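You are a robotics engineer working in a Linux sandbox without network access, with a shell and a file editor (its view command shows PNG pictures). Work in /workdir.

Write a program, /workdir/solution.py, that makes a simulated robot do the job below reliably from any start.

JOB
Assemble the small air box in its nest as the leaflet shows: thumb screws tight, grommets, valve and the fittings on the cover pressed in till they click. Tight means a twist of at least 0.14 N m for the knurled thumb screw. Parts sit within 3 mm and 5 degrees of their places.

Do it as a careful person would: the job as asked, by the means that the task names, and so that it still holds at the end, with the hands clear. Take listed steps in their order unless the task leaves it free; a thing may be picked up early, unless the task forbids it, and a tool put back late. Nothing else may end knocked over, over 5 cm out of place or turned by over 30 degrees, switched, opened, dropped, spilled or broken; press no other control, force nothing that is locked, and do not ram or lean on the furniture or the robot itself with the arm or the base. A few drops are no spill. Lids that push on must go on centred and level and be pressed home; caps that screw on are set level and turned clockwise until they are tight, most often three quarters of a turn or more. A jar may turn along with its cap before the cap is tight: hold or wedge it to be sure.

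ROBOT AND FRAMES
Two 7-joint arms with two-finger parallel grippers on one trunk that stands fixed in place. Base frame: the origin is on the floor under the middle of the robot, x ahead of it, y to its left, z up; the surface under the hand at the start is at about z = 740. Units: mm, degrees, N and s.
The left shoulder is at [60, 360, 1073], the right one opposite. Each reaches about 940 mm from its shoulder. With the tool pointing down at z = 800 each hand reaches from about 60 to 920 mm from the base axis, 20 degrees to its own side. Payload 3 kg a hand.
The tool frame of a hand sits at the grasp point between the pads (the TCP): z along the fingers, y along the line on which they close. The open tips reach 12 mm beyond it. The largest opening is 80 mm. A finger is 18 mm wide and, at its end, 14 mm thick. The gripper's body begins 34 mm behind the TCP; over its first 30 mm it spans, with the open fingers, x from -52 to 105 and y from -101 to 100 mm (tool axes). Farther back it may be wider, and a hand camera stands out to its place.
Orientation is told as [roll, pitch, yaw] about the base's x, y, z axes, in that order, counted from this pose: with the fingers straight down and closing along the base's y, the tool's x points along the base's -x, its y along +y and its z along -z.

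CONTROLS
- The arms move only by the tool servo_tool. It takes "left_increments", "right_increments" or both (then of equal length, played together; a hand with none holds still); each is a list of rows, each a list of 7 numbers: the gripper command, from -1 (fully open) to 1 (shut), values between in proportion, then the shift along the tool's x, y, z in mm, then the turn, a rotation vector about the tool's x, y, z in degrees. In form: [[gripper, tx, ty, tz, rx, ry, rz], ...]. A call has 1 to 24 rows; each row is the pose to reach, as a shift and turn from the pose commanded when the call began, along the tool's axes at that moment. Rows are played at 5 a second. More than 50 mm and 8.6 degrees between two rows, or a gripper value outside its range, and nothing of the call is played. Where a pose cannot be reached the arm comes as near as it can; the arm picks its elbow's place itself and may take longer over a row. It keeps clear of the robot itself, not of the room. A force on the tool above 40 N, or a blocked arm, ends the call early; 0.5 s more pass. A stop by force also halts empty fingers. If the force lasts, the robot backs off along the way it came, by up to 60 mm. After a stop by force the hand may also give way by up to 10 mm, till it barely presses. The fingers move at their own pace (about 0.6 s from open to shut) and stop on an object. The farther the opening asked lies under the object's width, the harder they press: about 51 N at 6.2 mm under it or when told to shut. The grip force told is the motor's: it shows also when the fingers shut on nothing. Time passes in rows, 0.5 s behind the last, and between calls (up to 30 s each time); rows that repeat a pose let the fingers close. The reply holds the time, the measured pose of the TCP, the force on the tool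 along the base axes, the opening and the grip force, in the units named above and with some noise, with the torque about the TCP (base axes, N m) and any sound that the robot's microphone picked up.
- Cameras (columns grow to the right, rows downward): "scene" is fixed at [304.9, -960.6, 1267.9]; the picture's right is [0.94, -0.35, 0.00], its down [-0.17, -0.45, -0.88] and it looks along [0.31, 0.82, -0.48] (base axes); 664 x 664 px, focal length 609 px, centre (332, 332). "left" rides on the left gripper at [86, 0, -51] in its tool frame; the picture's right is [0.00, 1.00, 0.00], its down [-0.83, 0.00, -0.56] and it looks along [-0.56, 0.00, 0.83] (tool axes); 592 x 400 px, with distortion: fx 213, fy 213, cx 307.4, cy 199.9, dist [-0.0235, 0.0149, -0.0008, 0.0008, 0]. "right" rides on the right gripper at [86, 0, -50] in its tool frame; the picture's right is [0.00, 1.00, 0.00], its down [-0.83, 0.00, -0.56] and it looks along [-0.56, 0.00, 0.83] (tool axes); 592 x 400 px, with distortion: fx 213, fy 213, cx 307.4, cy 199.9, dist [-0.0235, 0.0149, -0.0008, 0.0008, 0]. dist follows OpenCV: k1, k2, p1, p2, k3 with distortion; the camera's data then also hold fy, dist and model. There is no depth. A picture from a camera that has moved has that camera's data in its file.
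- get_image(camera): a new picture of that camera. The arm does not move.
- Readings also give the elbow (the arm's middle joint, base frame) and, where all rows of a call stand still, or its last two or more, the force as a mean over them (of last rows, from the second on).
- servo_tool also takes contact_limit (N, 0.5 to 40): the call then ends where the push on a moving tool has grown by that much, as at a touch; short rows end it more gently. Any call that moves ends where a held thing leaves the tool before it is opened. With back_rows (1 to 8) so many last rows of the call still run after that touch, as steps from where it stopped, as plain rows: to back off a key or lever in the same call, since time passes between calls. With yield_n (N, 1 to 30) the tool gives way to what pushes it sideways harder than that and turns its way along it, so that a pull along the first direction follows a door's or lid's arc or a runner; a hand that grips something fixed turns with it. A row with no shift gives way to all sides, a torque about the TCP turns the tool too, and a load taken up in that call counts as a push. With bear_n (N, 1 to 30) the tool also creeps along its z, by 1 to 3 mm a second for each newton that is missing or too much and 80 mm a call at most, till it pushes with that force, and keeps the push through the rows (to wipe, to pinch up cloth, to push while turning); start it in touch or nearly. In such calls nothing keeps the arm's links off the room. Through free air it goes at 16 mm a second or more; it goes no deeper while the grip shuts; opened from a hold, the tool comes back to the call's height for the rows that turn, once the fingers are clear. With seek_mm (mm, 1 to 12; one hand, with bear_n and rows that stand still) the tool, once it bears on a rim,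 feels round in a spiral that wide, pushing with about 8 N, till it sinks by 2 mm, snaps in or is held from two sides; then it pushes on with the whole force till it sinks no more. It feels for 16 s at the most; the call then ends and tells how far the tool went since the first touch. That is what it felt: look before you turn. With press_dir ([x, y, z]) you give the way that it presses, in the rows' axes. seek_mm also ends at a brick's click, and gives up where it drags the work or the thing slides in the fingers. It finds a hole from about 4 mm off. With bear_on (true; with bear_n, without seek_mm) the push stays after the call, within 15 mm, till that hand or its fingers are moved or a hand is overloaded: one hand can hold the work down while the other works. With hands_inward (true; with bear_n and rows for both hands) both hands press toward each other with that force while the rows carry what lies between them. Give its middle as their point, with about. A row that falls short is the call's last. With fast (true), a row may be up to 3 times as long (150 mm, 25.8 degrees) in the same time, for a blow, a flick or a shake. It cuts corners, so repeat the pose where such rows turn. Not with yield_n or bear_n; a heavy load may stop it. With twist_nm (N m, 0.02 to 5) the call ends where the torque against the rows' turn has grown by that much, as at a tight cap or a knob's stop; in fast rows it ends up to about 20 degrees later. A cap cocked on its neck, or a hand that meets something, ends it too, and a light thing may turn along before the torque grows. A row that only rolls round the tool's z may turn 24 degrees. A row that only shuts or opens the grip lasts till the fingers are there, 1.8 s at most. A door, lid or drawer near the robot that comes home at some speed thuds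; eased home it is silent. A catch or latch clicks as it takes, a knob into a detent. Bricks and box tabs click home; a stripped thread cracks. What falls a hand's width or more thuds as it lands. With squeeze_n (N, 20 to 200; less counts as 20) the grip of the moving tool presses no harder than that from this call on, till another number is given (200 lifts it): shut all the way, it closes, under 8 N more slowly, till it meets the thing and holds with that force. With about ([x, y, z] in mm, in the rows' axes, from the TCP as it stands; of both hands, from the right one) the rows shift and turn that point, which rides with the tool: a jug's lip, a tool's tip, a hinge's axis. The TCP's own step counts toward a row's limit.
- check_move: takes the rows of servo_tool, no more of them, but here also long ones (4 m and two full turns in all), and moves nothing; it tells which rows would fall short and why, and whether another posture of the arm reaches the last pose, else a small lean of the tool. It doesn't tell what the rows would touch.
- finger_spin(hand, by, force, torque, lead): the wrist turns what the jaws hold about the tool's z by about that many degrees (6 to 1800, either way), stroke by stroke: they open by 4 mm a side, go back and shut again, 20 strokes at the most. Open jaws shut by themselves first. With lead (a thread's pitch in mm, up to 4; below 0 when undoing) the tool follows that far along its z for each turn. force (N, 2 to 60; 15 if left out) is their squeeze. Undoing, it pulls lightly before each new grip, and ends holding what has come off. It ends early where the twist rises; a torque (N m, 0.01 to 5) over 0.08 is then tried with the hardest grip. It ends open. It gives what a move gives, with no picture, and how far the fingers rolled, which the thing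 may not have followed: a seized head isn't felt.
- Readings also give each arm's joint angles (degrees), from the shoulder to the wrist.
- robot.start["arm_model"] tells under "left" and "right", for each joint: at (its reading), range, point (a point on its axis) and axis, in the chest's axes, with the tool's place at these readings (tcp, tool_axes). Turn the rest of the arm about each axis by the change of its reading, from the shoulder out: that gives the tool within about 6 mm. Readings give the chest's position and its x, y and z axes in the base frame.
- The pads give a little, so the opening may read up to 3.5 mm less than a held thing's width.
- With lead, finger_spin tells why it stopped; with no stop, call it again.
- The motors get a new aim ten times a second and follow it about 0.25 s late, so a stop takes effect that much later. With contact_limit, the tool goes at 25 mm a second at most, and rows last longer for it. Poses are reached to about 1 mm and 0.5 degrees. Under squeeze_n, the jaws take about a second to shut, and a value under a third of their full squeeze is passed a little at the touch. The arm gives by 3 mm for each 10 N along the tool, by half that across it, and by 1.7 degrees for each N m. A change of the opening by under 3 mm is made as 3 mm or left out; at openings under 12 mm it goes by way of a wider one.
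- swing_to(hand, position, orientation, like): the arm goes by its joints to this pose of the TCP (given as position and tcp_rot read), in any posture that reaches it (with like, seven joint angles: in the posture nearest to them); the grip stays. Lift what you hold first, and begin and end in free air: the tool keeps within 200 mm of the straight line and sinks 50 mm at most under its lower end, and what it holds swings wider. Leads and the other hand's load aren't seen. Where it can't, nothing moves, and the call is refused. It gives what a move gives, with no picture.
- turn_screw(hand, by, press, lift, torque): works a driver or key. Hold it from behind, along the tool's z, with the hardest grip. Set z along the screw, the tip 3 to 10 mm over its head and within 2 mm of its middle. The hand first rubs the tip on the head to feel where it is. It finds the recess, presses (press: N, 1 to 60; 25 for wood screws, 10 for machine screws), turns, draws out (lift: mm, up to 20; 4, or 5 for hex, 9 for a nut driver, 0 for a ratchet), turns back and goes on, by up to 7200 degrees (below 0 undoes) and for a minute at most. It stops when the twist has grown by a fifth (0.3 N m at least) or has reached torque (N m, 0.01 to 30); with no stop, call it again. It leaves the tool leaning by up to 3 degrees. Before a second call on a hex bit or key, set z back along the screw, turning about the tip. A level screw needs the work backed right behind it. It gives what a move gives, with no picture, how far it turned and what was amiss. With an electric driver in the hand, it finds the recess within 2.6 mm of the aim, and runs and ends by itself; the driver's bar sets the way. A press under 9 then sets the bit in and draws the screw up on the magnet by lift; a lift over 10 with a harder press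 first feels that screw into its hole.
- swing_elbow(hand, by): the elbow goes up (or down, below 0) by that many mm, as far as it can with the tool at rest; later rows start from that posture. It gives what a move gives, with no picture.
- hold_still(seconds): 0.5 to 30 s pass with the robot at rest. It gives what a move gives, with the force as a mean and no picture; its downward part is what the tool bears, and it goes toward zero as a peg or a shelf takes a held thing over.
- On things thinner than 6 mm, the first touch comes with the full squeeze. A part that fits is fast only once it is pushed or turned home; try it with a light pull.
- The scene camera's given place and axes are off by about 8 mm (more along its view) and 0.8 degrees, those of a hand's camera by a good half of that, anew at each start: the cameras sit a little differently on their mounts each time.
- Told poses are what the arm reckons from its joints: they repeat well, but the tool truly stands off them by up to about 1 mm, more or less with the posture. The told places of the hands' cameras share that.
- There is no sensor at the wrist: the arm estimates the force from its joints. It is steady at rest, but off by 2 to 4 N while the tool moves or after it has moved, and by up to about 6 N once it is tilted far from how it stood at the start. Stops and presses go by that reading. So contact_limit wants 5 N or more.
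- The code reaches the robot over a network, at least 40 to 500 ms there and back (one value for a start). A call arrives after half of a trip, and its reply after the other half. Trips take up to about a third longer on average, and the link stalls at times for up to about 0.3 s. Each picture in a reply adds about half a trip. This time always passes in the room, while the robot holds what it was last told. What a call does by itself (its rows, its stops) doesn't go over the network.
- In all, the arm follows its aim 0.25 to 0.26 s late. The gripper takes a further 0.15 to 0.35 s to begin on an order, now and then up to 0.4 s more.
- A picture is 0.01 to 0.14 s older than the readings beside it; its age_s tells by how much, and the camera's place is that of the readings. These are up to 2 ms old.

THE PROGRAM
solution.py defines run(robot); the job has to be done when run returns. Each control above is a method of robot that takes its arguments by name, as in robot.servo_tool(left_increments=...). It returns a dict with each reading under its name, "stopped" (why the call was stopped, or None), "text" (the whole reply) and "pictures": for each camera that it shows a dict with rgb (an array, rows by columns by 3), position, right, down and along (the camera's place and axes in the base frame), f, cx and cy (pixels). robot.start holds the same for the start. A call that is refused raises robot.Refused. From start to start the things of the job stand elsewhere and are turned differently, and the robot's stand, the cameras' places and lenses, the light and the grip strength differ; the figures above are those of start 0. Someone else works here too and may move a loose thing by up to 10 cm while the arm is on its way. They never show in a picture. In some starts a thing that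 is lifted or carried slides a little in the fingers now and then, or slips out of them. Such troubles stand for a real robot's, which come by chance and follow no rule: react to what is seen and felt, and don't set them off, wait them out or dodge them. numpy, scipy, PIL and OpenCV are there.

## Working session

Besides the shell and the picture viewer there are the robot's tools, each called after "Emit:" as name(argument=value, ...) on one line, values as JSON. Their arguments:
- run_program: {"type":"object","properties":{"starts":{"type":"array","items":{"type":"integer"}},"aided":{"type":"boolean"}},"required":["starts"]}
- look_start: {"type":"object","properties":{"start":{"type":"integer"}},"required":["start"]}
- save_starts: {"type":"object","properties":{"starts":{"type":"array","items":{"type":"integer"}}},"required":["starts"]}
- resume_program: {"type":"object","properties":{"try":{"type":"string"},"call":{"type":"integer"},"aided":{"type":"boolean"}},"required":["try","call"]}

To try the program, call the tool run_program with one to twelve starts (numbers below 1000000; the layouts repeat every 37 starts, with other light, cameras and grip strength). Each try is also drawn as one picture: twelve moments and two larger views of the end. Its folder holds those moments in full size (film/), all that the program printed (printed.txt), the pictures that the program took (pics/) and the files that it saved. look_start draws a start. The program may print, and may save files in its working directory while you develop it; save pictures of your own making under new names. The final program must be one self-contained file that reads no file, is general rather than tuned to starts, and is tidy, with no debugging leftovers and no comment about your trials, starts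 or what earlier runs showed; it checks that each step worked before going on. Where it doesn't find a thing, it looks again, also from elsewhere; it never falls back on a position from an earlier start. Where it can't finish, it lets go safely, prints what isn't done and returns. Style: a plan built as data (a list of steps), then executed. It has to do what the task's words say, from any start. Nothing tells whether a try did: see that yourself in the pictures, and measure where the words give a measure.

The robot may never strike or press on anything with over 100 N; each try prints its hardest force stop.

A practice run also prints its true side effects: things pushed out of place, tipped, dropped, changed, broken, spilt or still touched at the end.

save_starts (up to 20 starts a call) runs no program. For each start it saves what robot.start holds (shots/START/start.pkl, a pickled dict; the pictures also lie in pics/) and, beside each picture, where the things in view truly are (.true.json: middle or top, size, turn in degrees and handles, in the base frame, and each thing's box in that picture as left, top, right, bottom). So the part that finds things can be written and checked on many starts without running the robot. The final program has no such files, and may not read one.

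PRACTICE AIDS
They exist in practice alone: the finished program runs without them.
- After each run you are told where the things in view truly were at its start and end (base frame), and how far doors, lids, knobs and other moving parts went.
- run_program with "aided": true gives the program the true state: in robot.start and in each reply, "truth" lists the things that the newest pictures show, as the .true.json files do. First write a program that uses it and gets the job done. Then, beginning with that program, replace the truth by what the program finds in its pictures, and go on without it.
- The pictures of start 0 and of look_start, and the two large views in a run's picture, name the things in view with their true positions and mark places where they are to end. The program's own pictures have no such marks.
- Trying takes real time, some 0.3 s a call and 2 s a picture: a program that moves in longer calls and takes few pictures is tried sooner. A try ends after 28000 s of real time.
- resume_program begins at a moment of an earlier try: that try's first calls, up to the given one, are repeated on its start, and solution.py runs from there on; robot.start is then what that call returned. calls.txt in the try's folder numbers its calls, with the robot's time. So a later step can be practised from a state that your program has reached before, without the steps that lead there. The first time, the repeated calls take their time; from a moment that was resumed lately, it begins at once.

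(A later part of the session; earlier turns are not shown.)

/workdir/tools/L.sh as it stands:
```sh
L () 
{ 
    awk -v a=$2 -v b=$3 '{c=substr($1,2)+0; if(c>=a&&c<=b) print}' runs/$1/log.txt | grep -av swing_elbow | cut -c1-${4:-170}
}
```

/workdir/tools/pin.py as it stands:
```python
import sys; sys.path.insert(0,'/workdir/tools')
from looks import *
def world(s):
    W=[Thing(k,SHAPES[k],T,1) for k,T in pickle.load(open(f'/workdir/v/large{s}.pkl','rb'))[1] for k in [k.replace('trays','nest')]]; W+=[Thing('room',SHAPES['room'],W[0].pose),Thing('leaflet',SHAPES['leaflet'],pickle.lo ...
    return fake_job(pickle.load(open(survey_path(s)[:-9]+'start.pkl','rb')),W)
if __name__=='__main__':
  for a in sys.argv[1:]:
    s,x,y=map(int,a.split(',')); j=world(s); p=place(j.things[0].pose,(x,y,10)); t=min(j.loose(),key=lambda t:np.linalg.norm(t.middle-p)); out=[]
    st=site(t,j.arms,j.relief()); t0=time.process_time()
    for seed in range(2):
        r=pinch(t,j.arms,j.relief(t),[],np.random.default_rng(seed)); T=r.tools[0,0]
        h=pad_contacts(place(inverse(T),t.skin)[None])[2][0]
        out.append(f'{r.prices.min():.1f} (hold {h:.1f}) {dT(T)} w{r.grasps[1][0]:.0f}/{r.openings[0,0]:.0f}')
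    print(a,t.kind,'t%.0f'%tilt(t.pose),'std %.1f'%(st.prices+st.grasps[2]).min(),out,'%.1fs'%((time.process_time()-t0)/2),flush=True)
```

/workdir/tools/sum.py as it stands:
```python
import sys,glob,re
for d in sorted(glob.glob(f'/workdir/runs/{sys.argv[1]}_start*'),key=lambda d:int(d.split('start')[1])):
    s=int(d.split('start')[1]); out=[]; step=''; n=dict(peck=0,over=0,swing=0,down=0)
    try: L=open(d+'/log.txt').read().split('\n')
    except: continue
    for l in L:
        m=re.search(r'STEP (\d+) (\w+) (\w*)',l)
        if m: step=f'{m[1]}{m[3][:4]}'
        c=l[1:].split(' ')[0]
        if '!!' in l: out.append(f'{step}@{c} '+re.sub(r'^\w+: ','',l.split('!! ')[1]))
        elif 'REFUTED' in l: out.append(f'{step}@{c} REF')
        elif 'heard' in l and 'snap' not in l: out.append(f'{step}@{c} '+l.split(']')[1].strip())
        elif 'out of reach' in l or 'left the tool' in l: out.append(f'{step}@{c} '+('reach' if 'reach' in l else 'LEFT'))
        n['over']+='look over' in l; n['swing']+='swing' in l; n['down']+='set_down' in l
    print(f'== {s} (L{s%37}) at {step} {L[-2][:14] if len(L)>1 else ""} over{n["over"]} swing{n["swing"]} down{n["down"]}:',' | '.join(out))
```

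```bash
cd /workdir && python3 tools/sum.py 053 | cut -c1-900; . tools/L.sh; grep -a -m3 -B8 -A6 "out of reach" runs/053_start900027/log.txt | grep -av swing_elbow | cut -c1-230 | head -40;  grep -a -m2 -B8 -A6 "out of reach" runs/053_start800029/log.txt | grep -av swing_elbow | cut -c1-230 | head -30
```

```text
== 800026 (L12) at 21cove [1493 2345s] ! over48 swing235 down1: 19grid@122 fit part (grid): dropped on purpose | 19grid@148 fit part (grid): there was no way to grip the grid | 19grid@149 REF | 19grid@183 REF | 19grid@277 fit part (grid): there was no way to grip the grid | 19grid@371 REF | 19grid@405 REF | 19grid@491 fit part (grid): there was no way to grip the grid | 19grid@492 REF | 19grid@526 REF | 19grid@582 LEFT | 19grid@599 fit part (grid): there was no way to grip the grid | 19grid@600 GIVEN UP fit part (grid) | 20filt@626 fit part (filter): dropped on purpose | 20filt@731 REF | 20filt@805 REF | 20filt@1127 REF | 20filt@1173 REF | 20filt@1205 REF | 20filt@1347 fit part (filter): no filter is to be seen | 20filt@1441 GIVEN UP fit part (filter) | 21cove@1470 fit part (cover): dropped on purpose | 21cove@1493 FAILED at 21 t=2345 cpu=346 mem=325
== 800027 (L13) at 38bung [2045 3509s] ! over72 swing266 down2: 20filt@160 fit part (filter): dropped on purpose | 20filt@225 REF | 20filt@337 REF | 20filt@408 REF | 20filt@863 fit part (filter): no filter is to be seen | 20filt@955 GIVEN UP fit part (filter) | 21cove@982 fit part (cover): dropped on purpose | 23scre@1088 fit part (screw): dropped on purpose | 26scre@1182 fit part (screw): dropped on purpose | 38bung@1225 LEFT | 38bung@1233 fit part (bung): dropped on purpose | 38bung@1335 fit part (bung): the bung does not go in | 38bung@1410 REF | 38bung@2042 fit part (bung): no bung is to be seen | 38bung@2043 GIVEN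 UP fit part (bung) | 38bung@2045 FAILED at 40 t=3509 cpu=580 mem=328
== 800028 (L14) at 21cove [994 1771s] !! over35 swing125 down0: 21cove@209 fit part (cover): dropped on purpose | 21cove@904 fit part (cover): no cover is to be seen | 21cove@994 FAILED at 21 t=1771 cpu=166 mem=330
== 800029 (L15) at 40elbo [1785 2311s] ! over39 swing700 down8: 19grid@129 LEFT | 19grid@129 fit part (grid): the valve has slipped from the hand | 19grid@171 LEFT | 19grid@204 REF | 23scre@347 LEFT | 23scre@349 LEFT | 23scre@349 fit part (screw): the screw has slipped from the hand | 23scre@388 LEFT | 23scre@395 fit part (screw): dropped on purpose | 23scre@440 LEFT | 26scre@503 fit part (screw): dropped on purpose | 38bung@620 fit part (bung): dropped on purpose | 40elbo@790 LEFT | 40elbo@825 reach | 40elbo@825 fit part (elbow): the left arm stopped: left hand out of reach, approached as far as the arm can | 40elbo@830 reach | 40elbo@831 reach | 40elbo@835 reach | 40elbo@840 reach | 40elbo@841 reach | 40elbo@851 reach | 40elbo@854 reach | 40elbo@854 REF | 40elbo@857 reach | 40elbo@868 reach | 40elbo@871 reach | 40elbo@874 reach | 40elbo@877 reach | 40elbo@880 reach | 40elbo@884 reach |
== 800031 (L17) at 21cove [992 1940s] !! over36 swing114 down0: 20filt@157 LEFT | 20filt@157 fit part (filter): the filter has slipped from the hand | 21cove@240 fit part (cover): dropped on purpose | 21cove@748 REF | 21cove@892 fit part (cover): no cover is to be seen | 21cove@992 FAILED at 21 t=1940 cpu=172 mem=328
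== 900004 (L16) at 51 [1072 1752s] ! over16 swing131 down4: 1grom@118 LEFT | 3grom@202 LEFT | 3grom@211 fit part (grommet): dropped on purpose | 5grom@254 REF | 5grom@281 REF | 5grom@365 REF | 5grom@459 REF | 5grom@495 LEFT | 8bush@589 LEFT | 8bush@597 fit part (bush): dropped on purpose | 9bush@694 fit part (bush): dropped on purpose | 10baff@776 fit part (baffle): the jaws did not close on the baffle as planned | 10baff@785 fit part (baffle): there was no way to grip the baffle | 10baff@830 fit part (baffle): there was no way to grip the baffle | 10baff@940 fit part (baffle): there was no way to grip the baffle | 10baff@949 fit part (baffle): there was no way to grip the baffle | 10baff@950 GIVEN UP fit part (baffle) | 14valv@981 fit part (valve): dropped on purpose | 51@1072 DONE t=1547 cpu=223 mem=330
== 900021 (L33) at 51 [915 1590s] !! over4 swing117 down7: 8bush@425 fit part (bush): dropped on purpose | 10baff@560 fit part (baffle): dropped on purpose | 10baff@629 fit part (baffle): there was no way to grip the baffle | 10baff@681 fit part (baffle): there was no way to grip the baffle | 10baff@825 REF | 10baff@825 fit part (baffle): there was no way to grip the baffle | 10baff@847 LEFT | 10baff@864 fit part (baffle): there was no way to grip the baffle | 10baff@865 GIVEN UP fit part (baffle) | 51@915 DONE t=1520 cpu=196 mem=328
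== 900027 (L2) at 14valv [2334 2962s] ! over70 swing1164 down3: 1grom@124 fit part (grommet): the jaws did not close on the grommet as planned | 1grom@146 LEFT | 3grom@203 fit part (grommet): dropped on purpose | 5grom@295 fit part (grommet): dropped on purpose | 7bush@381 LEFT | 7bush@385 LEFT | 7bush@385 fit part (bush): the bush has slipped from the hand | 7bush@424 LEFT | 10baff@549 fit part (baffle): dropped on purpose | 10baff@586 LEFT | 10baff@606 fit part (baffle): the baffle does not lie true | 10baff@673 reach | 10baff@676 reach | 10baff@680 reach | 10baff@680 REF | 10baff@680 fit part (baffle): the baffle is not where it was set down | 10baff@681 reach | 10baff@684 reach | 10baff@687 reach | 10baff@690 reach | 10baff@693 reach | 10baff@696 reach | 10baff@699 reach | 10baff@702 reach | 10baff@705 reach | 10baff@708 reach | 10baff@711 reach | 10baff@714 reach | 10baff@717 reach 
== 900030 (L5) at 5grom [1357 2347s] ! over11 swing184 down11: 1grom@118 LEFT | 3grom@166 fit part (grommet): dropped on purpose | 5grom@253 LEFT | 5grom@253 fit part (grommet): the grommet has slipped from the hand | 5grom@305 reach | 5grom@305 fit part (grommet): the left arm stopped: left hand out of reach, approached as far as the arm can | 7bush@385 fit part (bush): dropped on purpose | 9bush@520 fit part (bush): dropped on purpose | 10baff@601 LEFT | 10baff@608 fit part (baffle): dropped on purpose | 10baff@690 fit part (baffle): there was no way to grip the baffle | 10baff@749 fit part (baffle): there was no way to grip the baffle | 10baff@886 fit part (baffle): there was no way to grip the baffle | 10baff@943 fit part (baffle): there was no way to grip the baffle | 10baff@944 GIVEN UP fit part (baffle) | 14valv@977 fit part (valve): dropped on purpose | 6grom@1134 REF | 6grom@113
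== 900035 (L10) at 5grom [1380 2331s] ! over37 swing202 down0: 3grom@194 fit part (grommet): the grommet is not where it was | 3grom@204 REF | 3grom@228 REF | 3grom@262 LEFT | 3grom@271 fit part (grommet): dropped on purpose | 5grom@361 REF | 5grom@416 LEFT | 5grom@417 fit part (grommet): the grommet has slipped from the hand | 5grom@461 REF | 5grom@509 REF | 5grom@608 REF | 5grom@649 REF | 5grom@745 REF | 5grom@850 REF | 5grom@966 REF | 5grom@1036 REF | 5grom@1081 REF | 5grom@1128 REF | 5grom@1197 LEFT | 5grom@1199 fit part (grommet): the grommet has slipped from the hand | 5grom@1254 LEFT | 5grom@1256 fit part (grommet): the grommet has slipped from the hand | 5grom@1380 FAILED at 5 t=2331 cpu=336 mem=329
[662 1168s]     load [ 0.1  0.  -0.2] [-0.1 -0.1 -0.3] s0.64 w38.9 gf26.0
[662 1168s]   set_down
[667 1181s]     feel 3.0 z766.7 xy[ 0.6 -1.7] touch
[669 1184s]   released at [ 131.6 -199.5    0.9] tilt 0.5
[673 1187s]       left hand out of reach, approached as far as the arm can row 3 (row 3: joint 5, 6 at its end (1 is at the shoulder); short by 6.0 mm and 8.0 degrees) [117.3, 59.8, -48.1, 104.1, 163.9, -32.6, 99.0]
[676 1190s]       left hand out of reach, approached as far as the arm can row 1 (row 1: joint 5, 6 at its end (1 is at the shoulder); short by 5.0 mm and 6.0 degrees) [117.3, 59.7, -48.1, 104.1, 163.9, -32.6, 99.1]
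[680 1195s]       left hand out of reach, approached as far as the arm can row 1 (row 1: joint 5, 6 at its end (1 is at the shoulder); short by 4.0 mm and 4.0 degrees) [117.6, 57.3, -49.2, 105.2, 164.3, -32.6, 100.5]
[680 1197s]   measured baffle[360.4 -81.8 751.9] t1 s0.00 local [ 131.7 -199.4   11.9] moved 0.0 0 (was s0.64)
[680 1197s]   REFUTED baffle[360.4 -81.8 751.9] t1 s0.64
[680 1197s] !! fit part (baffle): the baffle is not where it was set down
[681 1197s]       left hand out of reach, approached as far as the arm can row 3 (row 3: joint 5, 6 at its end (1 is at the shoulder); short by 11.0 mm and 0.0 degrees) [118.5, 54.6, -50.2, 106.6, 162.9, -33.0, 99.7]
[681 1198s]   look over [ 270.  940. -540.  550.]
[810 1377s]   way L w34/42 d31r8y36-u60y0 t0H (2.4/5.0)
[812 1381s]       posture left [-60.0, -36.0, 119.1, 158.2, -13.2, -1.6, 112.4]
[817 1391s]     feel 0.2 z760.7 xy[0.2 0.3] 
[820 1394s]     grip True w32.6/33.7 gf33.5
[822 1396s]     load [0.1 0.1 0.9] [-0.1  1.2  0.3] s0.58 w32.6 gf33.0
[822 1396s]   insert
[825 1398s]       left hand out of reach, approached as far as the arm can row 10 (row 10: the arm would meet the robot's body; short by 9.0 mm and 8.0 degrees) [-37.7, -78.5, 115.1, 150.8, 70.6, 40.2, 118.7]
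[825 1401s] !! fit part (elbow): the left arm stopped: left hand out of reach, approached as far as the arm can
[827 1402s]     load [0.1 0.1 0.1] [-0.3 -1.5  0.2] s0.61 w32.6 gf33.5
[827 1402s]   set_down
[830 1406s]       left hand out of reach, approached as far as the arm can row 1 (row 1: the arm would meet the robot's body; short by 20.0 mm and 8.0 degrees) [-36.2, -77.8, 111.7, 152.1, 68.0, 41.6, 118.6]
[831 1407s]       left hand out of reach, approached as far as the arm can row 1 (row 1: the arm would meet the robot's body; short by 7.0 mm and 0.0 degrees) [-35.9, -77.7, 111.3, 152.3, 67.7, 41.8, 118.5]
```

```bash
cd /workdir && . tools/L.sh; ls runs/052_start148; L 052_start148 0 420 200 | grep -av "feel\|load\|sighted\|bear\|swing" | head -70; cat tools/baf.py tools/looks.py tools/pic.py
```

```text
calls.txt
film.png
log.txt
looks.pkl
printed.txt
solution.py
state1.pkl
state2.pkl
state3.pkl
state4.pkl
state5.pkl
[0 0s] STEP 0 survey  try 1 cpu 1
[9 10s]   look over [ 320.  990. -641.  449.]
[103 128s]   stock(44 views): cover[ 538.7 -383.5  768.8] t0 s0.64 grid[ 554.6 -389.2  744.5] t0 s0.52 filter[416.8 271.2 758. ] t0 s0.67 cap[ 753.6 -385.1  765.4] t0 s0.71 valve[625.  108.4 749. ] t0
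[103 128s] leaflet [(array([ -0.2, 237.5,  -0. ]), np.float64(0.73))] mounts (array([ 0.6,  0.7, -3.1]), array([-0.3,  0.5, -0.1]), array([-0.3, -0.4, -0.1])) (array([ 0.3,  2.3, -8.7]), array([-0.1, 
[104 151s] STEP 1 fit_part grommet try 1 cpu 26
[111 164s]   measured grommet[523.  140.3 749. ] t0 s0.68 local [-189.9  -87.2    9. ] moved 0.3 0 (was s0.75)
[111 164s]   way L w22/36 u0y165-u0y-90 t0H (0.1/0.1)
[121 177s]     grip True w16.0/21.6 gf5.4
[123 178s]   insert
[140 201s]   released at [-117.2  -33.7   18.9] tilt 0.0
[141 201s]       truth insert bu z752y118 gr 767 sc 715,-87,751t90 co  ho 
[142 202s] STEP 2 press grommet try 1 cpu 28
[142 202s]   stance left d0y-90
[146 207s]      heard snap
[146 207s]      stopped: stopped in row 5 (left hand): the force on the tool passed its limit at 40 N (the readings are from after the stop); the commanded pose is now the measured one
[148 209s]       truth  bu z752y118 gr 766 sc 715,-87,751t90 co  ho 
[149 210s] STEP 3 fit_part grommet try 1 cpu 29
[164 237s]   measured grommet[581.5 157.  749.5] t67 s0.22 local [-206.7  -28.7    9.5] moved 0.5 3 (was s0.35)
[164 237s]   REFUTED grommet[581.  156.8 749.5] t67 s0.35
[175 255s]   measured grommet[ 818.1 -208.   758.7] t29 s0.56 local [158.  208.4  18.7] moved 0.6 2 (was s0.63)
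[175 255s]   way R* w23/37 d28y-32-u3y28 t29 (1.3/3.6)
[187 287s]     grip True w16.7/22.9 gf6.9
[189 288s]   set_down
[196 301s]   released at [ -85.7 -199.9    3.2] tilt 29.1
[206 316s]   measured grommet[414.5  46.8 750.8] t90 s0.59 local [ -96.3 -195.6   10.8] moved 7.6 61 (was s0.50)
[206 316s]   way R w22/36 d30y-98-u60y-105 t0H (1.3/2.8)
[215 328s]     grip True w16.0/21.6 gf5.0
[217 330s]   insert
[235 359s]   released at [118.4 -33.8  20.3] tilt 0.2
[236 359s]       truth insert bu z752y118 gr 767 766 sc  co  ho 
[237 359s]       truth  bu z752y118 gr 767 766 sc  co  ho 
[238 360s] STEP 4 press grommet try 1 cpu 44
[238 360s]   stance right d0y90
[243 370s]      heard snap
[245 374s]       truth  bu z752y118 gr 766 766 sc  co  ho 
[246 375s] STEP 5 fit_part grommet try 1 cpu 44
[246 375s]   look over [431. 731.   7. 307.]
[274 416s]   measured valve[624.9 108.2 749. ] t0 s0.49 local [-158.    14.8    9. ] moved 0.1 0 (was s0.58)
[274 416s]   measured screw[536.2 214.9 747.9] t75 s0.42 local [-264.5  -74.     7.9] moved 0.7 1 (was s0.52)
[274 416s]   stock(8 views): screw[592.3 156.4 747.9] t75 s0.46 | missing ['grommet']
[274 416s]   look over [500. 800.  60. 360.]
[291 442s]   measured valve[625.2 108.1 749. ] t0 s0.44 local [-157.9   15.     9. ] moved 0.2 0 (was s0.58)
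[291 442s]   measured screw[536.4 214.5 747.9] t75 s0.52 local [-264.2  -73.9    7.9] moved 0.4 0 (was s0.52)
[291 442s]   measured sensor[745.9 296.7 752.2] t49 s0.31 local [-346.6  135.5   12.2] moved 11.8 66 (was s0.32)
[291 442s]   measured screw[592.1 156.1 747.9] t75 s0.41 local [-205.8  -18.1    7.9] moved 0.4 2 (was s0.46)
[291 442s]   stock(8 views): sensor[676.5 294.4 753.9] t141 s0.32 | missing ['grommet']
[291 442s]   look over [280. 580.  60. 360.]
[308 472s]   measured filter[416.9 273.3 758.1] t0 s0.66 local [-322.8 -193.5   18.1] moved 1.7 0 (was s0.67)
[308 472s]   measured screw[536.4 214.9 747.9] t75 s0.48 local [-264.5  -73.9    7.9] moved 0.7 0 (was s0.52)
[308 472s]   stock(8 views): | missing ['grommet']
[308 472s]   look over [ 500.  800. -200.  100.]
[332 508s]   measured screw[714.9 -86.5 750.7] t90 s0.49 local [ 36.6 104.9  10.7] moved 0.3 0 (was s0.44)
[332 508s]   stock(8 views): grommet[691.  -93.4 756.2] t132 s0.39 | missing []
[342 528s]   measured grommet[ 693.  -100.7  764.3] t110 s0.22 local [50.8 83.1 24.3] moved 11.1 24 (was s0.39)
[342 528s]   REFUTED grommet[691.  -93.4 756.2] t132 s0.39
[342 528s]   look over [ 280.  580. -200.  100.]
[360 550s]   measured bush[491.4 -79.5 752.5] t0 s0.75 local [  30.  -118.5   12.5] moved 0.1 0 (was s0.67)
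[360 550s]   stock(8 views): | missing ['grommet']
[360 550s]   look over [ 720. 1020.   60.  360.]
[382 585s]   stock(8 views): | missing ['grommet']
[382 585s]   look over [500. 800. 320. 620.]
[398 608s]   stock(8 views): grommet[729.5 327.4 751.5] t17 s0.34 | missing []
[408 624s]   measured grommet[737.1 321.2 753.9] t27 s0.19 local [-371.1  126.7   13.9] moved 10.1 44 (was s0.34)
[408 624s]   REFUTED grommet[729.5 327.4 751.5] t17 s0.34
[408 624s]   look over [280. 580. 320. 620.]
from pin import *
np.set_printoptions(precision=0)
for s in map(int,sys.argv[1:]):
    j=world(s); H=j.things[0].pose; t0=time.process_time()
    for t in j.loose('grommet')+j.loose('bush'): j.things.remove(t)
    if not j.loose('baffle'): print(s,'none'); continue
    t=j.loose('baffle')[0]; w=j.way(t,BAFFLE)
    if not w or len(w)>1 or w[0].price>3: print(s,t.middle,'yaw %.0f'%heading(t.pose),dway(w),'%.1fs'%(time.process_time()-t0),flush=True)
    if s in (0,2,5):
        for yaw in (0,50,90,160,250):
            R=turn(Z,yaw)@turn(Y,72); p=t.middle*(1,1,0) if yaw>60 else np.array((400,-200,0))
            t.pose=frame(p+Z*(TABLE-np.min(t.shape.skin@R[2])),R); print('   lying',p,yaw,dway(j.way(t,BAFFLE)),flush=True)
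from dev import *
import json
def looks(run):
    d=sorted(glob.glob(f'/workdir/runs/{run}*'))[0]; out=[]
    with open(d+'/looks.pkl','rb') as f:
        while True:
            try: x=pickle.load(f)
            except EOFError: break
            x['dir']=d; out.append(x)
    P=sorted((p for p in glob.glob(d+'/pics/*.png') if re.search(r'/\d+_(left|right).png',p) and '/000_' not in p),key=lambda p:int(p.split('/')[-1].split('_')[0]))
    for x,p in zip(out,P[max(len(P)-len(out),0):] if len(P)>len(out)+1 else P): x['png']=p
    return out
def view_of(x,mount=None):
    p=x['png']; j=json.load(open(p[:-4]+'.json')); j['rgb']=cv2.imread(p)[...,::-1].copy()
    v=View(j,rig_of(x['mount']) if mount is None else mount,x['tool'],x['opening']); v.call=x['call']; v.who=x['who']; v.side=x['side']
    if 'told' in x: v.told=x['told']
    return v
def things_of(x): return [Thing(k,SHAPES[k],T.astype(float),1) for k,T in x['things'] for k in [k.replace('trays','nest')]]
def held_of(x): return x['held'] and Thing(x['held'][0],SHAPES[x['held'][0]],shifted(x['tool'],rig_of(x['mount']).offset)@x['held'][1])
def dT(T):
    R=T[:3,:3]; l=angle(R[:,2],-Z); return f"{'u' if R[2,0]>0 else 'd'}{l:.0f}"+(f"r{abs(angle(R[:,1],Z)-90):.0f}" if abs(R[2,1])>.1 else '')+f"y{heading(T@frame(R=DOWN)):.0f}"
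def dway(r): return r and ' > '.join(f'{"LR"[m.arm]}{"*"*m.start.pinched} w{m.width:.0f}/{m.opening:.0f} {dT(m.take)}-{dT(m.give)} t{tilt(m.end.thing.pose):.0f}{"H"*bool(m.end.seat)} ({m.effort:.1f}/{m.price:.1f})' for m in r)
def fake_job(start,things):
    j=Job(SimpleNamespace(start=start),Counter(s.seat.kind for s in PLAN if s.action is Job.fit_part)); j.things=things; return j
def job_at(run,call):
    x=[x for x in looks(run) if x['call']<=call][-1]; return fake_job(pickle.load(open(sorted(glob.glob(x['dir']+'/state*.pkl'))[0],'rb'))['start'],things_of(x))
def dsite(s):
    p=(s.prices+s.grasps[2]).min(0); out={}
    for k in np.argsort(p):
        if p[k]<np.inf: G=s.grasps[0][k]; out.setdefault((round(s.grasps[1][k]),round(np.degrees(np.arctan2(G[2,0],-G[2,2])))),round(p[k],1))
    return ' '.join(f'w{w}a{a}:{v}' for (w,a),v in sorted(out.items()))
from looks import *; import os
# pic.py RUN CALL.. : pictures (with models) taken at or after these calls; prefix z = zoom on held/nearest thing
run=sys.argv[1]; L=looks(run); ims=[]
for a in sys.argv[2:]:
    z=a[0] in 'zn'; c=int(a.lstrip('zn')); x=next(x for x in L if x['call']>=c); v=view_of(x); T=things_of(x); h=held_of(x)
    f=h or min((t for t in T if t.kind not in FIXED),key=lambda t:np.linalg.norm((t.middle-x['tool'][:3,3])[:2]))
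    im=overlay(v,[] if a[0]=='n' else [f],focus=f,size=400,pad=2.2,gain=1.4) if z else overlay(v,[t for t in T if t.kind not in SCENERY]*bool(os.environ.get('OV'))+[h]*bool(h and os.environ.get('OV')),focus=f,s=1,gain=1.4)
    cv2.putText(im,f"{x['call']} {x['who']}",(2,14),0,0.5,(0,255,255),1); ims.append(im)
mont(ims,4 if z else 3,'v/b.png',1)
```

```bash
cd /workdir && . tools/L.sh; cat tools/jolt.py; L 052_start149 672 700 200; echo; L 052_start157 1048 1075 220; echo; grep -a -B16 -A4 "heard pop" runs/053_start900030/log.txt | cut -c1-200; grep -ac "heard pop" runs/0[345]*/log.txt | grep -v ":0"
```

```text
import sys,glob,re
for d in sorted(glob.glob(f'/workdir/runs/{sys.argv[1]}_start*')):
    prev=None; step=''; out=[]; n=0
    for l in open(d+'/log.txt',errors='ignore'):
        m=re.search(r'STEP (\d+) (\w+) (\w*)',l)
        if m: step=f'{m[1]}{m[2][:3]}_{m[3][:4]}'
        if 'heard' in l and 'pop' in l: out.append(f'POP@{l[1:].split()[0]}')
        m=re.search(r'truth (\w*) bu (.*) gr',l)
        if m:
            b=[(int(z),int(y)) for z,y in re.findall(r'z(\d+)y(-?\d+)',m[2]) if int(z)>768]
            if prev and b:
                dy=[min(abs((y-py+180)%360-180) for _,py in prev) for z,y in b]
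                dy=sorted(dy)[:len(prev)]
                if max(dy)>3 and 'bush' not in step: out.append(f"{step}/{m[1]}@{l[1:].split()[0]}:{max(dy)}"+('!' if any(z>772 for z,y in b) else ''))
            if len(b)==3 or prev is None or 'bush' in step: prev=b or prev
    print(d[-3:],' '.join(out))
[672 1011s]   measured cover[ 424.8 -340.2  769. ] t0 s0.65 local [ 289.9 -134.9   29. ] moved 0.6 0 (was s0.60)
[672 1011s]   way R w44/58 u15y77-u15y180 t0H (0.2/0.3)
[675 1018s]     sighted housing [ 0.3 -0.4 -0.1] -0.1 s0.73 n1
[682 1029s]     feel -0.4 z793.2 xy[0.8 0.4] 
[685 1033s]     grip True w45.8/44.0 gf44.4
[687 1034s]     load [ 0.6  0.2 -0.2] [ 0.2 -0.1 -0.1] s0.60 w45.8 gf44.3
[687 1034s]   insert
[690 1040s]     load [-0.5 -0.  -0.4] [-0.  -0.2  0.1] s0.57 w45.8 gf44.6
[691 1042s]     feel -0.2 z862.5 xy[ 0.6 -0.2] 
[694 1046s]     feel 1.8 z856.0 xy[-0.1 -0.3] 
[695 1046s]      heard pop
[696 1049s]   released at [ 0.6  0.1 63.9] tilt 0.3
[697 1049s]       truth insert bu z771y-31 z766y72 z771y-152 gr 766 766 sc 673,-72,765t6 co 560,-51,832 ho 

[1048 1539s]   measured screw[748.1 -26.3 765. ] t0 s0.62 local [-24.2 188.2  25. ] moved 0.2 0 (was s0.60)
[1048 1539s]   way R w21/35 d0y45-d0y-0 t0H (0.1/0.1)
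[1054 1549s]     feel 0.2 z787.0 xy[0.2 0.2] 
[1057 1552s]     grip True w20.7/21.3 gf34.8
[1059 1554s]     load [-0.4  0.2  0.2] [-0.5 -0.8  0. ] s0.49 w20.7 gf34.7
[1059 1554s]   insert
[1062 1558s]     load [-0.4 -0.2 -0. ] [0.4 0.6 0.1] s0.60 w20.7 gf34.7
[1062 1558s]     sighted cover [ 0.4 -0.1  0.5] -0.0 s0.53 n1
[1066 1563s]     feel 0.3 z860.5 xy[0.  0.1] 
[1067 1565s]     feel 0.2 z850.8 xy[ 0.1 -0.3] 
[1068 1565s]     load [-0.1 -0.1  0.1] [-0.1 -0.7  0. ] s0.53 w20.7 gf34.5
[1069 1565s]      heard pop
[1070 1567s]   released at [70.3 77.7 67.1] tilt 0.6
[1071 1567s]       truth insert bu z771y45 z771y24 z746y65 gr 766 766 749 sc 637,-120,824t0 co 561,-50,832 ho 
[1072 1567s]       truth  bu z771y45 z771y24 z746y65 gr 766 766 749 sc 637,-120,824t0 co 561,-50,832 ho 
[1072 1567s] STEP 2 press grommet try 1 cpu 79
[1072 1567s]   stance left False
[1073 1567s]       truth  bu z771y45 z771y24 z746y65 gr 766 766 749 sc 637,-120,824t0 co 561,-50,832 ho 
[1073 1567s] STEP 4 press grommet try 1 cpu 79
[1073 1567s]   stance left False
[1074 1567s]       truth  bu z771y45 z771y24 z746y65 gr 766 766 749 sc 637,-120,824t0 co 561,-50,832 ho 
[1074 1567s] STEP 6 press grommet try 1 cpu 79
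[1074 1567s]   stance left False
[1075 1567s]       truth  bu z771y45 z771y24 z746y65 gr 766 766 749 sc 637,-120,824t0 co 561,-50,832 ho 
[1075 1567s] STEP 8 press bush try 1 cpu 79
[1075 1567s]   stance left d0y-90

[1076 1887s]   way L w16/30 u7y0-u8y-45 t0H (0.6/1.9)
[1082 1897s]     feel 0.3 z762.0 xy[-0.1  0.2] 
[1084 1899s]     grip True w14.6/15.5 gf19.5
[1086 1901s]     load [-1.6 -0.1  1.4] [  0.1 -11.3   0. ] s0.44 w14.6 gf19.1
[1086 1901s]   insert
[1088 1905s]     load [-0.3 -0.  -0.2] [ 0.   4.6 -0. ] s0.47 w14.7 gf20.6
[1088 1905s]     sighted housing [0.3 0.6 0.4] 0.3 s0.63 n1
[1091 1907s]     load [-0.2  0.1  0.1] [0.  1.1 0. ] s0.54 w15.0 gf21.4
[1091 1907s]     sighted housing [0.1 0.6 0.7] 0.3 s0.62 n1
[1095 1913s]     feel -0.5 z785.6 xy[0.3 0.2] 
[1099 1918s]     feel 4.5 z779.8 xy[ 0.8 -0.5] touch
[1100 1919s]     bear(18, 4) d[ 0.6 -1.  -3.3] z776.5 F[-1.1 -2.4 15. ]
[1102 1922s]   released at [-54.9 -20.8  13.4] tilt 0.1
[1103 1922s] STEP 15 press valve try 1 cpu 289
[1103 1922s]   stance left d0y-60
[1106 1928s]     feel 8.3 z786.3 xy[-0.  -0.1] touch
[1107 1928s]      heard pop, snap
[1107 1928s]      stopped: stopped in row 4 (left hand): the force on the tool passed its limit at 40 N (the readings are from after the stop); the commanded pose is now the measured one
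[1107 1929s]     bear(30, 8) d[-0.1  0.8 -3.8] z782.5 F[-1.8 -0.7 -0.5]
[1108 1930s] STEP 2 press grommet try 1 cpu 289
[1108 1930s]   stance left d0y-75
runs/032_start105/log.txt:2
runs/032_start110/log.txt:2
runs/032_start74/log.txt:3
runs/032_start77/log.txt:1
runs/032_start79/log.txt:3
runs/032_start81/log.txt:1
runs/042_start115/log.txt:3
runs/042_start117/log.txt:1
runs/042_start122/log.txt:2
runs/042_start123/log.txt:1
runs/049_start123/log.txt:1
runs/051_start124/log.txt:1
runs/052_start149/log.txt:1
runs/052_start157/log.txt:1
runs/053_start900030/log.txt:1
```

```bash
cd /workdir && python3 tools/jolt.py 052; python3 tools/jolt.py 042; for s in 149 151 154 155 156 157; do echo == $s; grep -a "seat cover\|released at.* 6[0-9]\.[0-9]\] tilt\|heard pop\|seat filter" runs/052_start$s/log.txt | cut -c1-90 | head -16; done
```

```text
148 
149 POP@695 24fit_cove/insert@697:48 24fit_cove/@706:48 2pre_grom/@707:48 4pre_grom/@708:48 6pre_grom/@709:48 4pre_grom/@837:15
150 
151 
152 
153 
154 13fit_baff/insert@553:49 13fit_baff/@562:7 6pre_grom/@608:50
155 26fit_scre/insert@2653:5 26fit_scre/@2654:5 27sta_scre/grip@2666:18
156 17fit_valv/insert@624:11
157 POP@1069 26fit_scre/insert@1071:31 26fit_scre/@1072:31 2pre_grom/@1073:31 4pre_grom/@1074:31 6pre_grom/@1075:31 5fit_grom/@1217:76 5fit_grom/@1327:76 5fit_grom/@1350:76 5fit_grom/insert@1462:76 5fit_grom/@1463:76 6pre_grom/@1469:76 41fit_bung/insert@2039:32 41fit_bung/@2040:32 42pre_bung/@2047:32
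113 
115 POP@786 POP@1371 POP@2059
117 POP@1147
119 
121 
122 POP@526 POP@1585
123 POP@646
124 
== 149
[661 991s]   seat filter [1.1 0.3 0.3] tilt 0.4 yaw -0.31
[695 1046s]      heard pop
[696 1049s]   released at [ 0.6  0.1 63.9] tilt 0.3
[705 1059s]   seat cover [ 0.4 -0.8  0.4] tilt 0.1 yaw 0.33
== 151
[651 1185s]   seat filter [0.4 0.4 0.1] tilt 0.5 yaw -0.27
[690 1266s]   released at [-0.5  0.5 64.1] tilt 0.3
[698 1277s]   seat cover [-0.5  0.1  1. ] tilt 0.3 yaw -0.08
[711 1296s]   seat cover [-0.5 -0.  -0.2] tilt 0.2 yaw -0.04
[748 1367s]   released at [69.5 78.4 67.7] tilt 0.3
[779 1474s]   seat cover [-0.4 -0.   0.7] tilt 0.2 yaw -0.29
[819 1557s]   released at [-69.2 -76.7  67.7] tilt 0.4
[849 1654s]   seat cover [0.5 0.2 0. ] tilt 0.0 yaw 0.01
[942 1833s]   released at [ 68.7 -77.9  66.3] tilt 0.4
[975 1935s]   seat cover [-0.5  0.2  0.1] tilt 0.2 yaw -0.11
[1042 2082s]   released at [-71.3  76.5  67.8] tilt 0.7
== 154
[865 1302s]   seat filter [0.6 0.2 0.3] tilt 0.1 yaw 0.30
[902 1362s]   released at [-0.9  0.  63.7] tilt 0.4
[910 1371s]   seat cover [-0.  -0.6  0.5] tilt 0.1 yaw -0.21
[918 1380s]   seat cover [-0.  -0.6  0.1] tilt 0.1 yaw -0.23
[954 1436s]   released at [69.3 78.3 65.7] tilt 0.1
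[984 1528s]   seat cover [-0.3 -0.2  0.5] tilt 0.1 yaw -0.04
[1025 1587s]   released at [-69.7 -76.7  67.2] tilt 0.3
[1058 1677s]   seat cover [-0.2 -0.3  0.5] tilt 0.3 yaw 0.01
[1122 1761s]   released at [ 70.8 -78.9  67.1] tilt 0.3
[1154 1859s]   seat cover [-0.7  0.3  0.2] tilt 0.1 yaw -0.23
[1229 1978s]   released at [-70.2  76.9  66.3] tilt 0.2
== 155
[2543 3986s]   seat filter [0.2 0.4 0. ] tilt 0.2 yaw -0.00
[2580 4044s]   released at [-0.1  0.8 63.8] tilt 0.3
[2589 4055s]   seat cover [-0.7  0.3  0.8] tilt 0.2 yaw -0.20
[2598 4066s]   seat cover [-0.5  0.1 -0.3] tilt 0.2 yaw -0.12
[2652 4141s]   released at [70.3 77.2 66.3] tilt 1.0
[2681 4225s]   seat cover [0.2 0.4 0.2] tilt 0.1 yaw 0.16
[2727 4300s]   released at [-70.5 -77.6  67.1] tilt 1.3
[2761 4397s]   seat cover [-0.5  0.3  0.2] tilt 0.2 yaw -0.07
[2842 4531s]   released at [ 70.3 -77.1  67.4] tilt 0.4
== 156
[776 1260s]   seat filter [-0.4  0.9  0.4] tilt 0.1 yaw 0.04
[812 1324s]   released at [-0.4  0.4 63.6] tilt 0.2
[820 1333s]   seat cover [-0.4 -0.3  0.6] tilt 0.1 yaw -0.03
[828 1341s]   seat cover [-0.3 -0.4  0.6] tilt 0.3 yaw 0.01
[899 1509s]   seat cover [-0.2 -0.2 -0. ] tilt 0.1 yaw -0.08
[933 1569s]   released at [-69.9 -76.6  67.6] tilt 0.3
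[967 1668s]   seat cover [ 0.2 -0.2  0.2] tilt 0.2 yaw -0.08
[1011 1745s]   released at [ 71.8 -77.5  66.3] tilt 1.8
[1040 1834s]   seat cover [ 0.3 -0.5  0.1] tilt 0.1 yaw 0.12
[1084 1907s]   released at [-70.4  78.3  66.5] tilt 0.6
== 157
[988 1452s]   seat filter [-0.2 -0.2  0.1] tilt 0.2 yaw 0.27
[1023 1505s]   released at [-0.1  0.3 63.8] tilt 0.2
[1031 1516s]   seat cover [-0.3 -0.2  0.4] tilt 0.1 yaw 0.08
[1040 1525s]   seat cover [-0.  -0.1  0.4] tilt 0.1 yaw 0.04
[1069 1565s]      heard pop
[1070 1567s]   released at [70.3 77.7 67.1] tilt 0.6
[1596 2449s]   seat cover [-0.3  0.7 -0. ] tilt 0.2 yaw 0.13
[1639 2512s]   released at [-69.9 -76.9  67.1] tilt 0.6
[1673 2604s]   seat cover [-0.3  0.2  0.5] tilt 0.0 yaw 0.21
[1746 2757s]   seat cover [ 0.1 -0.1  0.2] tilt 0.0 yaw 0.22
[1837 2897s]   released at [-69.5  77.8  66.5] tilt 0.7
```

```bash
cd /workdir && . tools/L.sh; L 052_start154 528 562 150; echo; L 052_start156 600 625 150; echo; L 052_start157 2018 2040 150; echo; L 052_start155 2636 2668 170
```

```text
[535 799s]     feel -0.5 z764.4 xy[ 0.8 -0. ] 
[537 801s]     grip True w11.3/11.5 gf30.7
[539 803s]     load [-0.1 -0.1 -0.3] [-0.1  1.   0.1] s0.49 w11.3 gf29.8
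[539 803s]   insert
[542 809s]     load [ 0.4 -0.  -0.5] [ 0.  -0.5 -0. ] s0.63 w11.3 gf30.6
[542 809s]     sighted housing [-0.   0.   0.6] 0.2 s0.50 n1
[546 814s]     feel 0.4 z800.9 xy[ 0.2 -0.4] 
[550 820s]     feel 2.1 z776.8 xy[-0.   0.6] 
[552 822s]   released at [-18.7  -0.   13.2] tilt 0.3
[553 822s]       truth insert bu z771y128 z771y-174 gr 766 766 sc 673,33,765t5 co  ho 
[561 834s]     sighted housing [-0.3  0.2  0.4] -0.0 s0.65 n3
[561 834s]   seat baffle [-0.1 -0.6  0.1] tilt 0.2 yaw 0.47
[562 834s]       truth  bu z771y128 gr 766 766 sc  co  ho 

[604 991s]     feel -1.1 z762.6 xy[-0.7 -0.2] 
[606 994s]     grip True w14.6/15.5 gf14.9
[608 995s]     load [-0.4 -0.1 -0.9] [ 0.3 -4.3  0.1] s0.44 w14.6 gf14.9
[608 995s]   insert
[611 1000s]     load [-0.2  0.   0.7] [ 0.1 -0.5  0. ] s0.43 w14.9 gf15.7
[611 1000s]     sighted housing [0.8 0.5 0.5] 0.1 s0.57 n1
[613 1002s]     load [-0.3  0.   0.2] [ 0.1 -0.4  0. ] s0.43 w14.9 gf16.4
[613 1002s]     sighted housing [0.8 0.2 0.6] 0.1 s0.56 n1
[616 1006s]     feel 0.6 z785.7 xy[0.3 0.4] 
[620 1012s]     feel 5.9 z780.2 xy[-0.1  0.3] touch
[621 1013s]     bear(18, 4) d[ 0.2 -0.2 -2.4] z777.8 F[-2.8  0.9 16.2]
[623 1017s]   released at [-56.2 -21.3  15.6] tilt 0.2
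[624 1017s]       truth insert bu z771y-157 z771y81 z771y17 gr 766 766 766 sc  co  ho 
[625 1017s]       truth  bu z771y-157 z771y81 z771y17 gr 766 766 766 sc  co  ho 

[2018 3495s]     feel 4.6 z856.8 xy[0.2 0.1] touch
[2019 3497s]     bear(18, 4) d[ 0.2 -0.1 -1.2] z855.6 F[-5.6 -6.7 17.4]
[2020 3514s]     bear(18, 4){'seek_mm': 3} d[ 0.2  1.3 -0.7] z854.9 F[ 4.6 -3.2  5.2]
[2023 3516s]     load [-0.3  0.1  0.3] [-0.9 -0.6  0.1] s0.54 w15.9 gf34.9
[2023 3516s]     sighted cover FAILED
[2027 3519s]     load [-0.  -0.3  0. ] [ 0.1  0.9 -0. ] s0.53 w15.9 gf34.9
[2027 3519s]     sighted cover FAILED
[2031 3524s]     feel 6.0 z868.0 xy[0.4 2.6] touch
[2034 3528s]     feel 15.8 z867.8 xy[-0.2 -0. ] touch
[2035 3529s]     bear(18, 4) d[ 0.4  0.4 -0.7] z867.1 F[-9.4 -5.1 15.8]
[2036 3529s]      stopped: stopped in row 4 (right hand): it sank and bears again, or is held from two sides; the commanded pose is now the measured o
[2036 3535s]     bear(18, 4){'seek_mm': 3} d[ -1.8   1.1 -11.7] z855.4 F[-3.  -4.1 -0.2]
[2038 3538s]   released at [-49.   27.3  91. ] tilt 3.1
[2039 3538s]       truth insert bu z771y1 gr 766 sc 482,-121,819t0 483,19,819t0 636,-121,819t0 637,19,819t0 co 560,-50,832 ho 560,-51
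[2040 3538s]       truth  bu z771y1 gr 766 sc 482,-121,819t0 483,19,819t0 636,-121,819t0 637,19,819t0 co 560,-50,832 ho 560,-51

[2639 4126s]     feel 7.0 z856.0 xy[0.5 0.1] touch
[2644 4132s]     feel 7.0 z856.0 xy[0.1 0.4] touch
[2649 4138s]     feel -0.4 z848.6 xy[ 0.  -0.3] 
[2650 4138s]     load [-0.2  0.  -0.1] [-0.3 -0.5  0.3] s0.46 w20.4 gf33.5
[2652 4141s]   released at [70.3 77.2 66.3] tilt 1.0
[2653 4141s]       truth insert bu z771y-130 z771y-140 gr 766 766 766 sc 637,-120,824t0 co 560,-50,832 ho 560,-50
[2654 4141s]       truth  bu z771y-130 z771y-140 gr 766 766 766 sc 637,-120,824t0 co 560,-50,832 ho 560,-50
[2655 4142s] STEP 27 start_screw screw try 1 cpu 324
[2655 4142s]   stance right d0y90
[2658 4146s]     sighted nest [ 0.5  0.6 -0.8] -0.1 s0.73 n1
[2662 4152s]     feel -0.0 z845.5 xy[-0.1 -0.2] 
[2664 4153s]      stopped: stopped in row 1 (right hand): the held thing left the tool; the commanded pose is now the measured one
[2665 4156s]     grip True w20.7/21.3 gf44.0
[2666 4156s]       truth grip bu z771y56 z771y-130 z771y-140 gr 766 766 766 sc 637,-120,824t0 co 561,-50,832 ho 560,-50
[2667 4208s]     spin 900.0 z844.0 other [2.5, -2.2, -2.8]
[2668 4208s]       truth spin bu z771y56 z771y-130 z771y-140 gr 766 766 766 sc 637,-121,822t0 co 561,-51,832 ho 560,-51
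```

```bash
cd /workdir && grep -a "truth" runs/052_start149/log.txt | awk '{c=substr($1,2)+0; if(c>540&&c<760) print}' | cut -c1-150; echo; grep -a "truth" runs/052_start157/log.txt | awk '{c=substr($1,2)+0; if(c>940&&c<1075) print}' | cut -c1-150; . tools/L.sh; L 052_start149 706 850 170 | grep -av "truth\|swing"
```

```text
[551 820s]       truth  bu z771y166 z771y17 z771y-171 gr 766 766 766 sc  co  ho 
[608 908s]       truth insert bu z771y166 z771y17 z771y-171 gr 766 766 766 sc 673,-72,765t6 co  ho 
[618 922s]       truth  bu z771y166 z771y17 z771y-171 gr 766 766 766 sc 673,-72,765t6 co  ho 
[653 978s]       truth insert bu z771y166 z771y17 z771y-171 gr 766 766 766 sc 673,-72,765t6 co  ho 
[662 991s]       truth  bu z771y166 z771y17 z771y-171 gr 766 766 766 sc 673,-72,765t6 co  ho 
[697 1049s]       truth insert bu z771y-31 z766y72 z771y-152 gr 766 766 sc 673,-72,765t6 co 560,-51,832 ho 
[706 1059s]       truth  bu z771y-31 z766y72 z771y-152 gr 766 766 sc 673,-72,765t6 co 560,-51,832 ho 
[707 1059s]       truth  bu z771y-31 z766y72 z771y-152 gr 766 766 sc 673,-72,765t6 co 560,-51,832 ho 
[708 1059s]       truth  bu z771y-31 z766y72 z771y-152 gr 766 766 sc 673,-72,765t6 co 560,-51,832 ho 
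[709 1059s]       truth  bu z771y-31 z766y72 z771y-152 gr 766 766 sc 673,-72,765t6 co 560,-51,832 ho 
[715 1073s]       truth  bu z771y-31 z766y71 z771y-152 gr 766 766 sc 673,-72,765t6 co 560,-51,832 ho 560,-50
[735 1108s]       truth  bu z771y-31 z766y71 z771y-152 gr 766 766 sc 673,-72,765t6 co 560,-51,832 ho 
[752 1138s]       truth  bu z771y-31 z766y71 z771y-152 gr 766 766 sc  co 560,-51,832 ho 560,-50

[948 1396s]       truth  bu z771y74 z771y-7 z771y149 gr 766 766 766 sc  co  ho 
[981 1442s]       truth insert bu z771y74 z771y-7 z771y149 gr 766 766 766 sc  co  ho 
[989 1452s]       truth  bu z771y74 z771y149 gr 766 766 sc  co  ho 
[1024 1505s]       truth insert bu z771y74 z771y-7 z771y149 gr 766 766 766 sc  co 560,-50,832 ho 
[1032 1516s]       truth  bu z771y74 z771y-7 z771y149 gr 766 766 766 sc  co 560,-50,832 ho 
[1071 1567s]       truth insert bu z771y45 z771y24 z746y65 gr 766 766 749 sc 637,-120,824t0 co 561,-50,832 ho 
[1072 1567s]       truth  bu z771y45 z771y24 z746y65 gr 766 766 749 sc 637,-120,824t0 co 561,-50,832 ho 
[1073 1567s]       truth  bu z771y45 z771y24 z746y65 gr 766 766 749 sc 637,-120,824t0 co 561,-50,832 ho 
[1074 1567s]       truth  bu z771y45 z771y24 z746y65 gr 766 766 749 sc 637,-120,824t0 co 561,-50,832 ho 
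[706 1059s] STEP 2 press grommet try 1 cpu 56
[706 1059s]   stance left False
[707 1059s] STEP 4 press grommet try 1 cpu 56
[707 1059s]   stance left False
[708 1059s] STEP 6 press grommet try 1 cpu 56
[708 1059s]   stance left False
[709 1059s] STEP 8 press bush try 1 cpu 56
[709 1059s]   stance left d0y-90
[712 1070s]     feel 3.8 z795.3 xy[ 0.4 -0. ] touch
[713 1072s]     bear(30, 8) d[ 0.3 -0.2 -0.2] z795.1 F[-10.    6.4  30.6]
[715 1073s] STEP 10 press bush try 1 cpu 56
[715 1073s]   stance right d0y105
[719 1085s]     feel 0.9 z792.4 xy[0.8 0.6] 
[733 1106s]   measured bush[ 532.6 -166.7  770.2] t134 s0.00 local [116.3 -27.2  30.2] moved 7.0 134 (was s0.45)
[733 1106s]   REFUTED bush[ 525.8 -168.4  771. ] t0 s0.45
[733 1106s] !! press (bush): the bush does not sit as deep as it should
[735 1108s] STEP 4 press grommet try 1 cpu 57
[735 1108s]   stance right d12y90
[738 1117s]     feel 0.8 z785.4 xy[-0.1  0.2] 
[750 1136s]   measured grommet[ 521.9 -165.   758.6] t43 s0.22 local [114.6 -37.9  18.6] moved 9.0 43 (was s0.56)
[750 1136s]   REFUTED grommet[ 525.8 -168.4  766. ] t0 s0.56
[750 1136s] !! press (grommet): the grommet does not sit as deep as it should
[752 1138s] STEP 3 fit_part grommet try 1 cpu 58
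[752 1138s]   look over [ 376.  676. -318.  -18.]
[768 1158s]   stock(8 views): grommet[ 607.6 -259.9  750.7] t90 s0.58 bush[ 559.1 -147.9  766. ] t80 s0.58 | missing ['screw']
[774 1174s]   measured grommet[ 607.9 -259.5  749.7] t88 s0.57 local [209.   48.1   9.7] moved 1.1 3 (was s0.58)
[774 1174s]   way R w22/36 d2y29-d0y-30 t90 (0.2/0.2) > R w22/36 d30y150-u60y-105 t0H (0.5/1.6)
[782 1192s]     feel 0.3 z755.6 xy[0.1 0.5] 
[784 1194s]     grip True w15.4/21.6 gf6.6
[786 1196s]     load [-0.3 -1.4 -0.8] [ 0.  13.1 -0.4] s0.56 w15.4 gf6.2
[786 1196s]   set_down
[789 1205s]     feel 1.1 z755.4 xy[-0.3 -0.3] touch
[791 1207s]   released at [-153.8 -247.8   11.5] tilt 98.1
[800 1220s]   measured grommet[321.1 100.  750.8] t90 s0.50 local [-150.2 -238.9   10.8] moved 1.6 8 (was s0.56)
[800 1220s]   way R w22/36 d30y149-u60y-105 t0H (0.5/1.6)
[806 1231s]     feel 0.1 z757.9 xy[ 0.4 -0.5] 
[808 1233s]     grip True w15.7/21.6 gf5.6
[810 1235s]     load [ 0.1 -1.1  0.6] [-0.5  0.3 -0. ] s0.64 w15.7 gf5.1
[810 1235s]   insert
[814 1245s]     load [-6.   0.4  3.7] [ 0.  -0.5  0.4] s0.60 w18.5 gf16.7
[814 1245s]     sighted housing [ 1.2 -0.5  0. ] -0.0 s0.55 n1
[818 1248s]     load [0.2 0.2 0.1] [-0.  -0.2  0.1] s0.68 w19.6 gf26.5
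[818 1248s]     sighted housing [ 1.  -0.5 -0.2] 0.0 s0.58 n1
[822 1254s]     feel -0.7 z794.8 xy[-0.4 -0.4] 
[826 1258s]     feel 0.1 z786.3 xy[ 0.  -0.2] 
[828 1260s]   released at [118.7 -32.9  18.4] tilt 0.1
[830 1260s] STEP 4 press grommet try 2 cpu 75
[830 1260s]   stance right d12y90
[834 1272s]     feel 5.6 z790.2 xy[ 0.7 -0.3] touch
[835 1272s]      heard snap
[835 1272s]      stopped: stopped in row 7 (right hand): the force on the tool passed its limit at 40 N (the readings are from after the stop); the commanded pose is now 
[835 1273s]     bear(30, 8) d[-0.1  0.8 -1. ] z789.2 F[0.  1.2 1.1]
[837 1274s] STEP 9 fit_part bush try 1 cpu 75
[844 1282s]   measured bush[ 559.4 -149.1  766.7] t80 s0.56 local [98.7 -0.4 26.7] moved 1.5 3 (was s0.58)
[844 1282s]   way None
[844 1282s] !! fit part (bush): there was no way to grip the bush
[846 1288s] STEP 9 fit_part bush try 2 cpu 80
```

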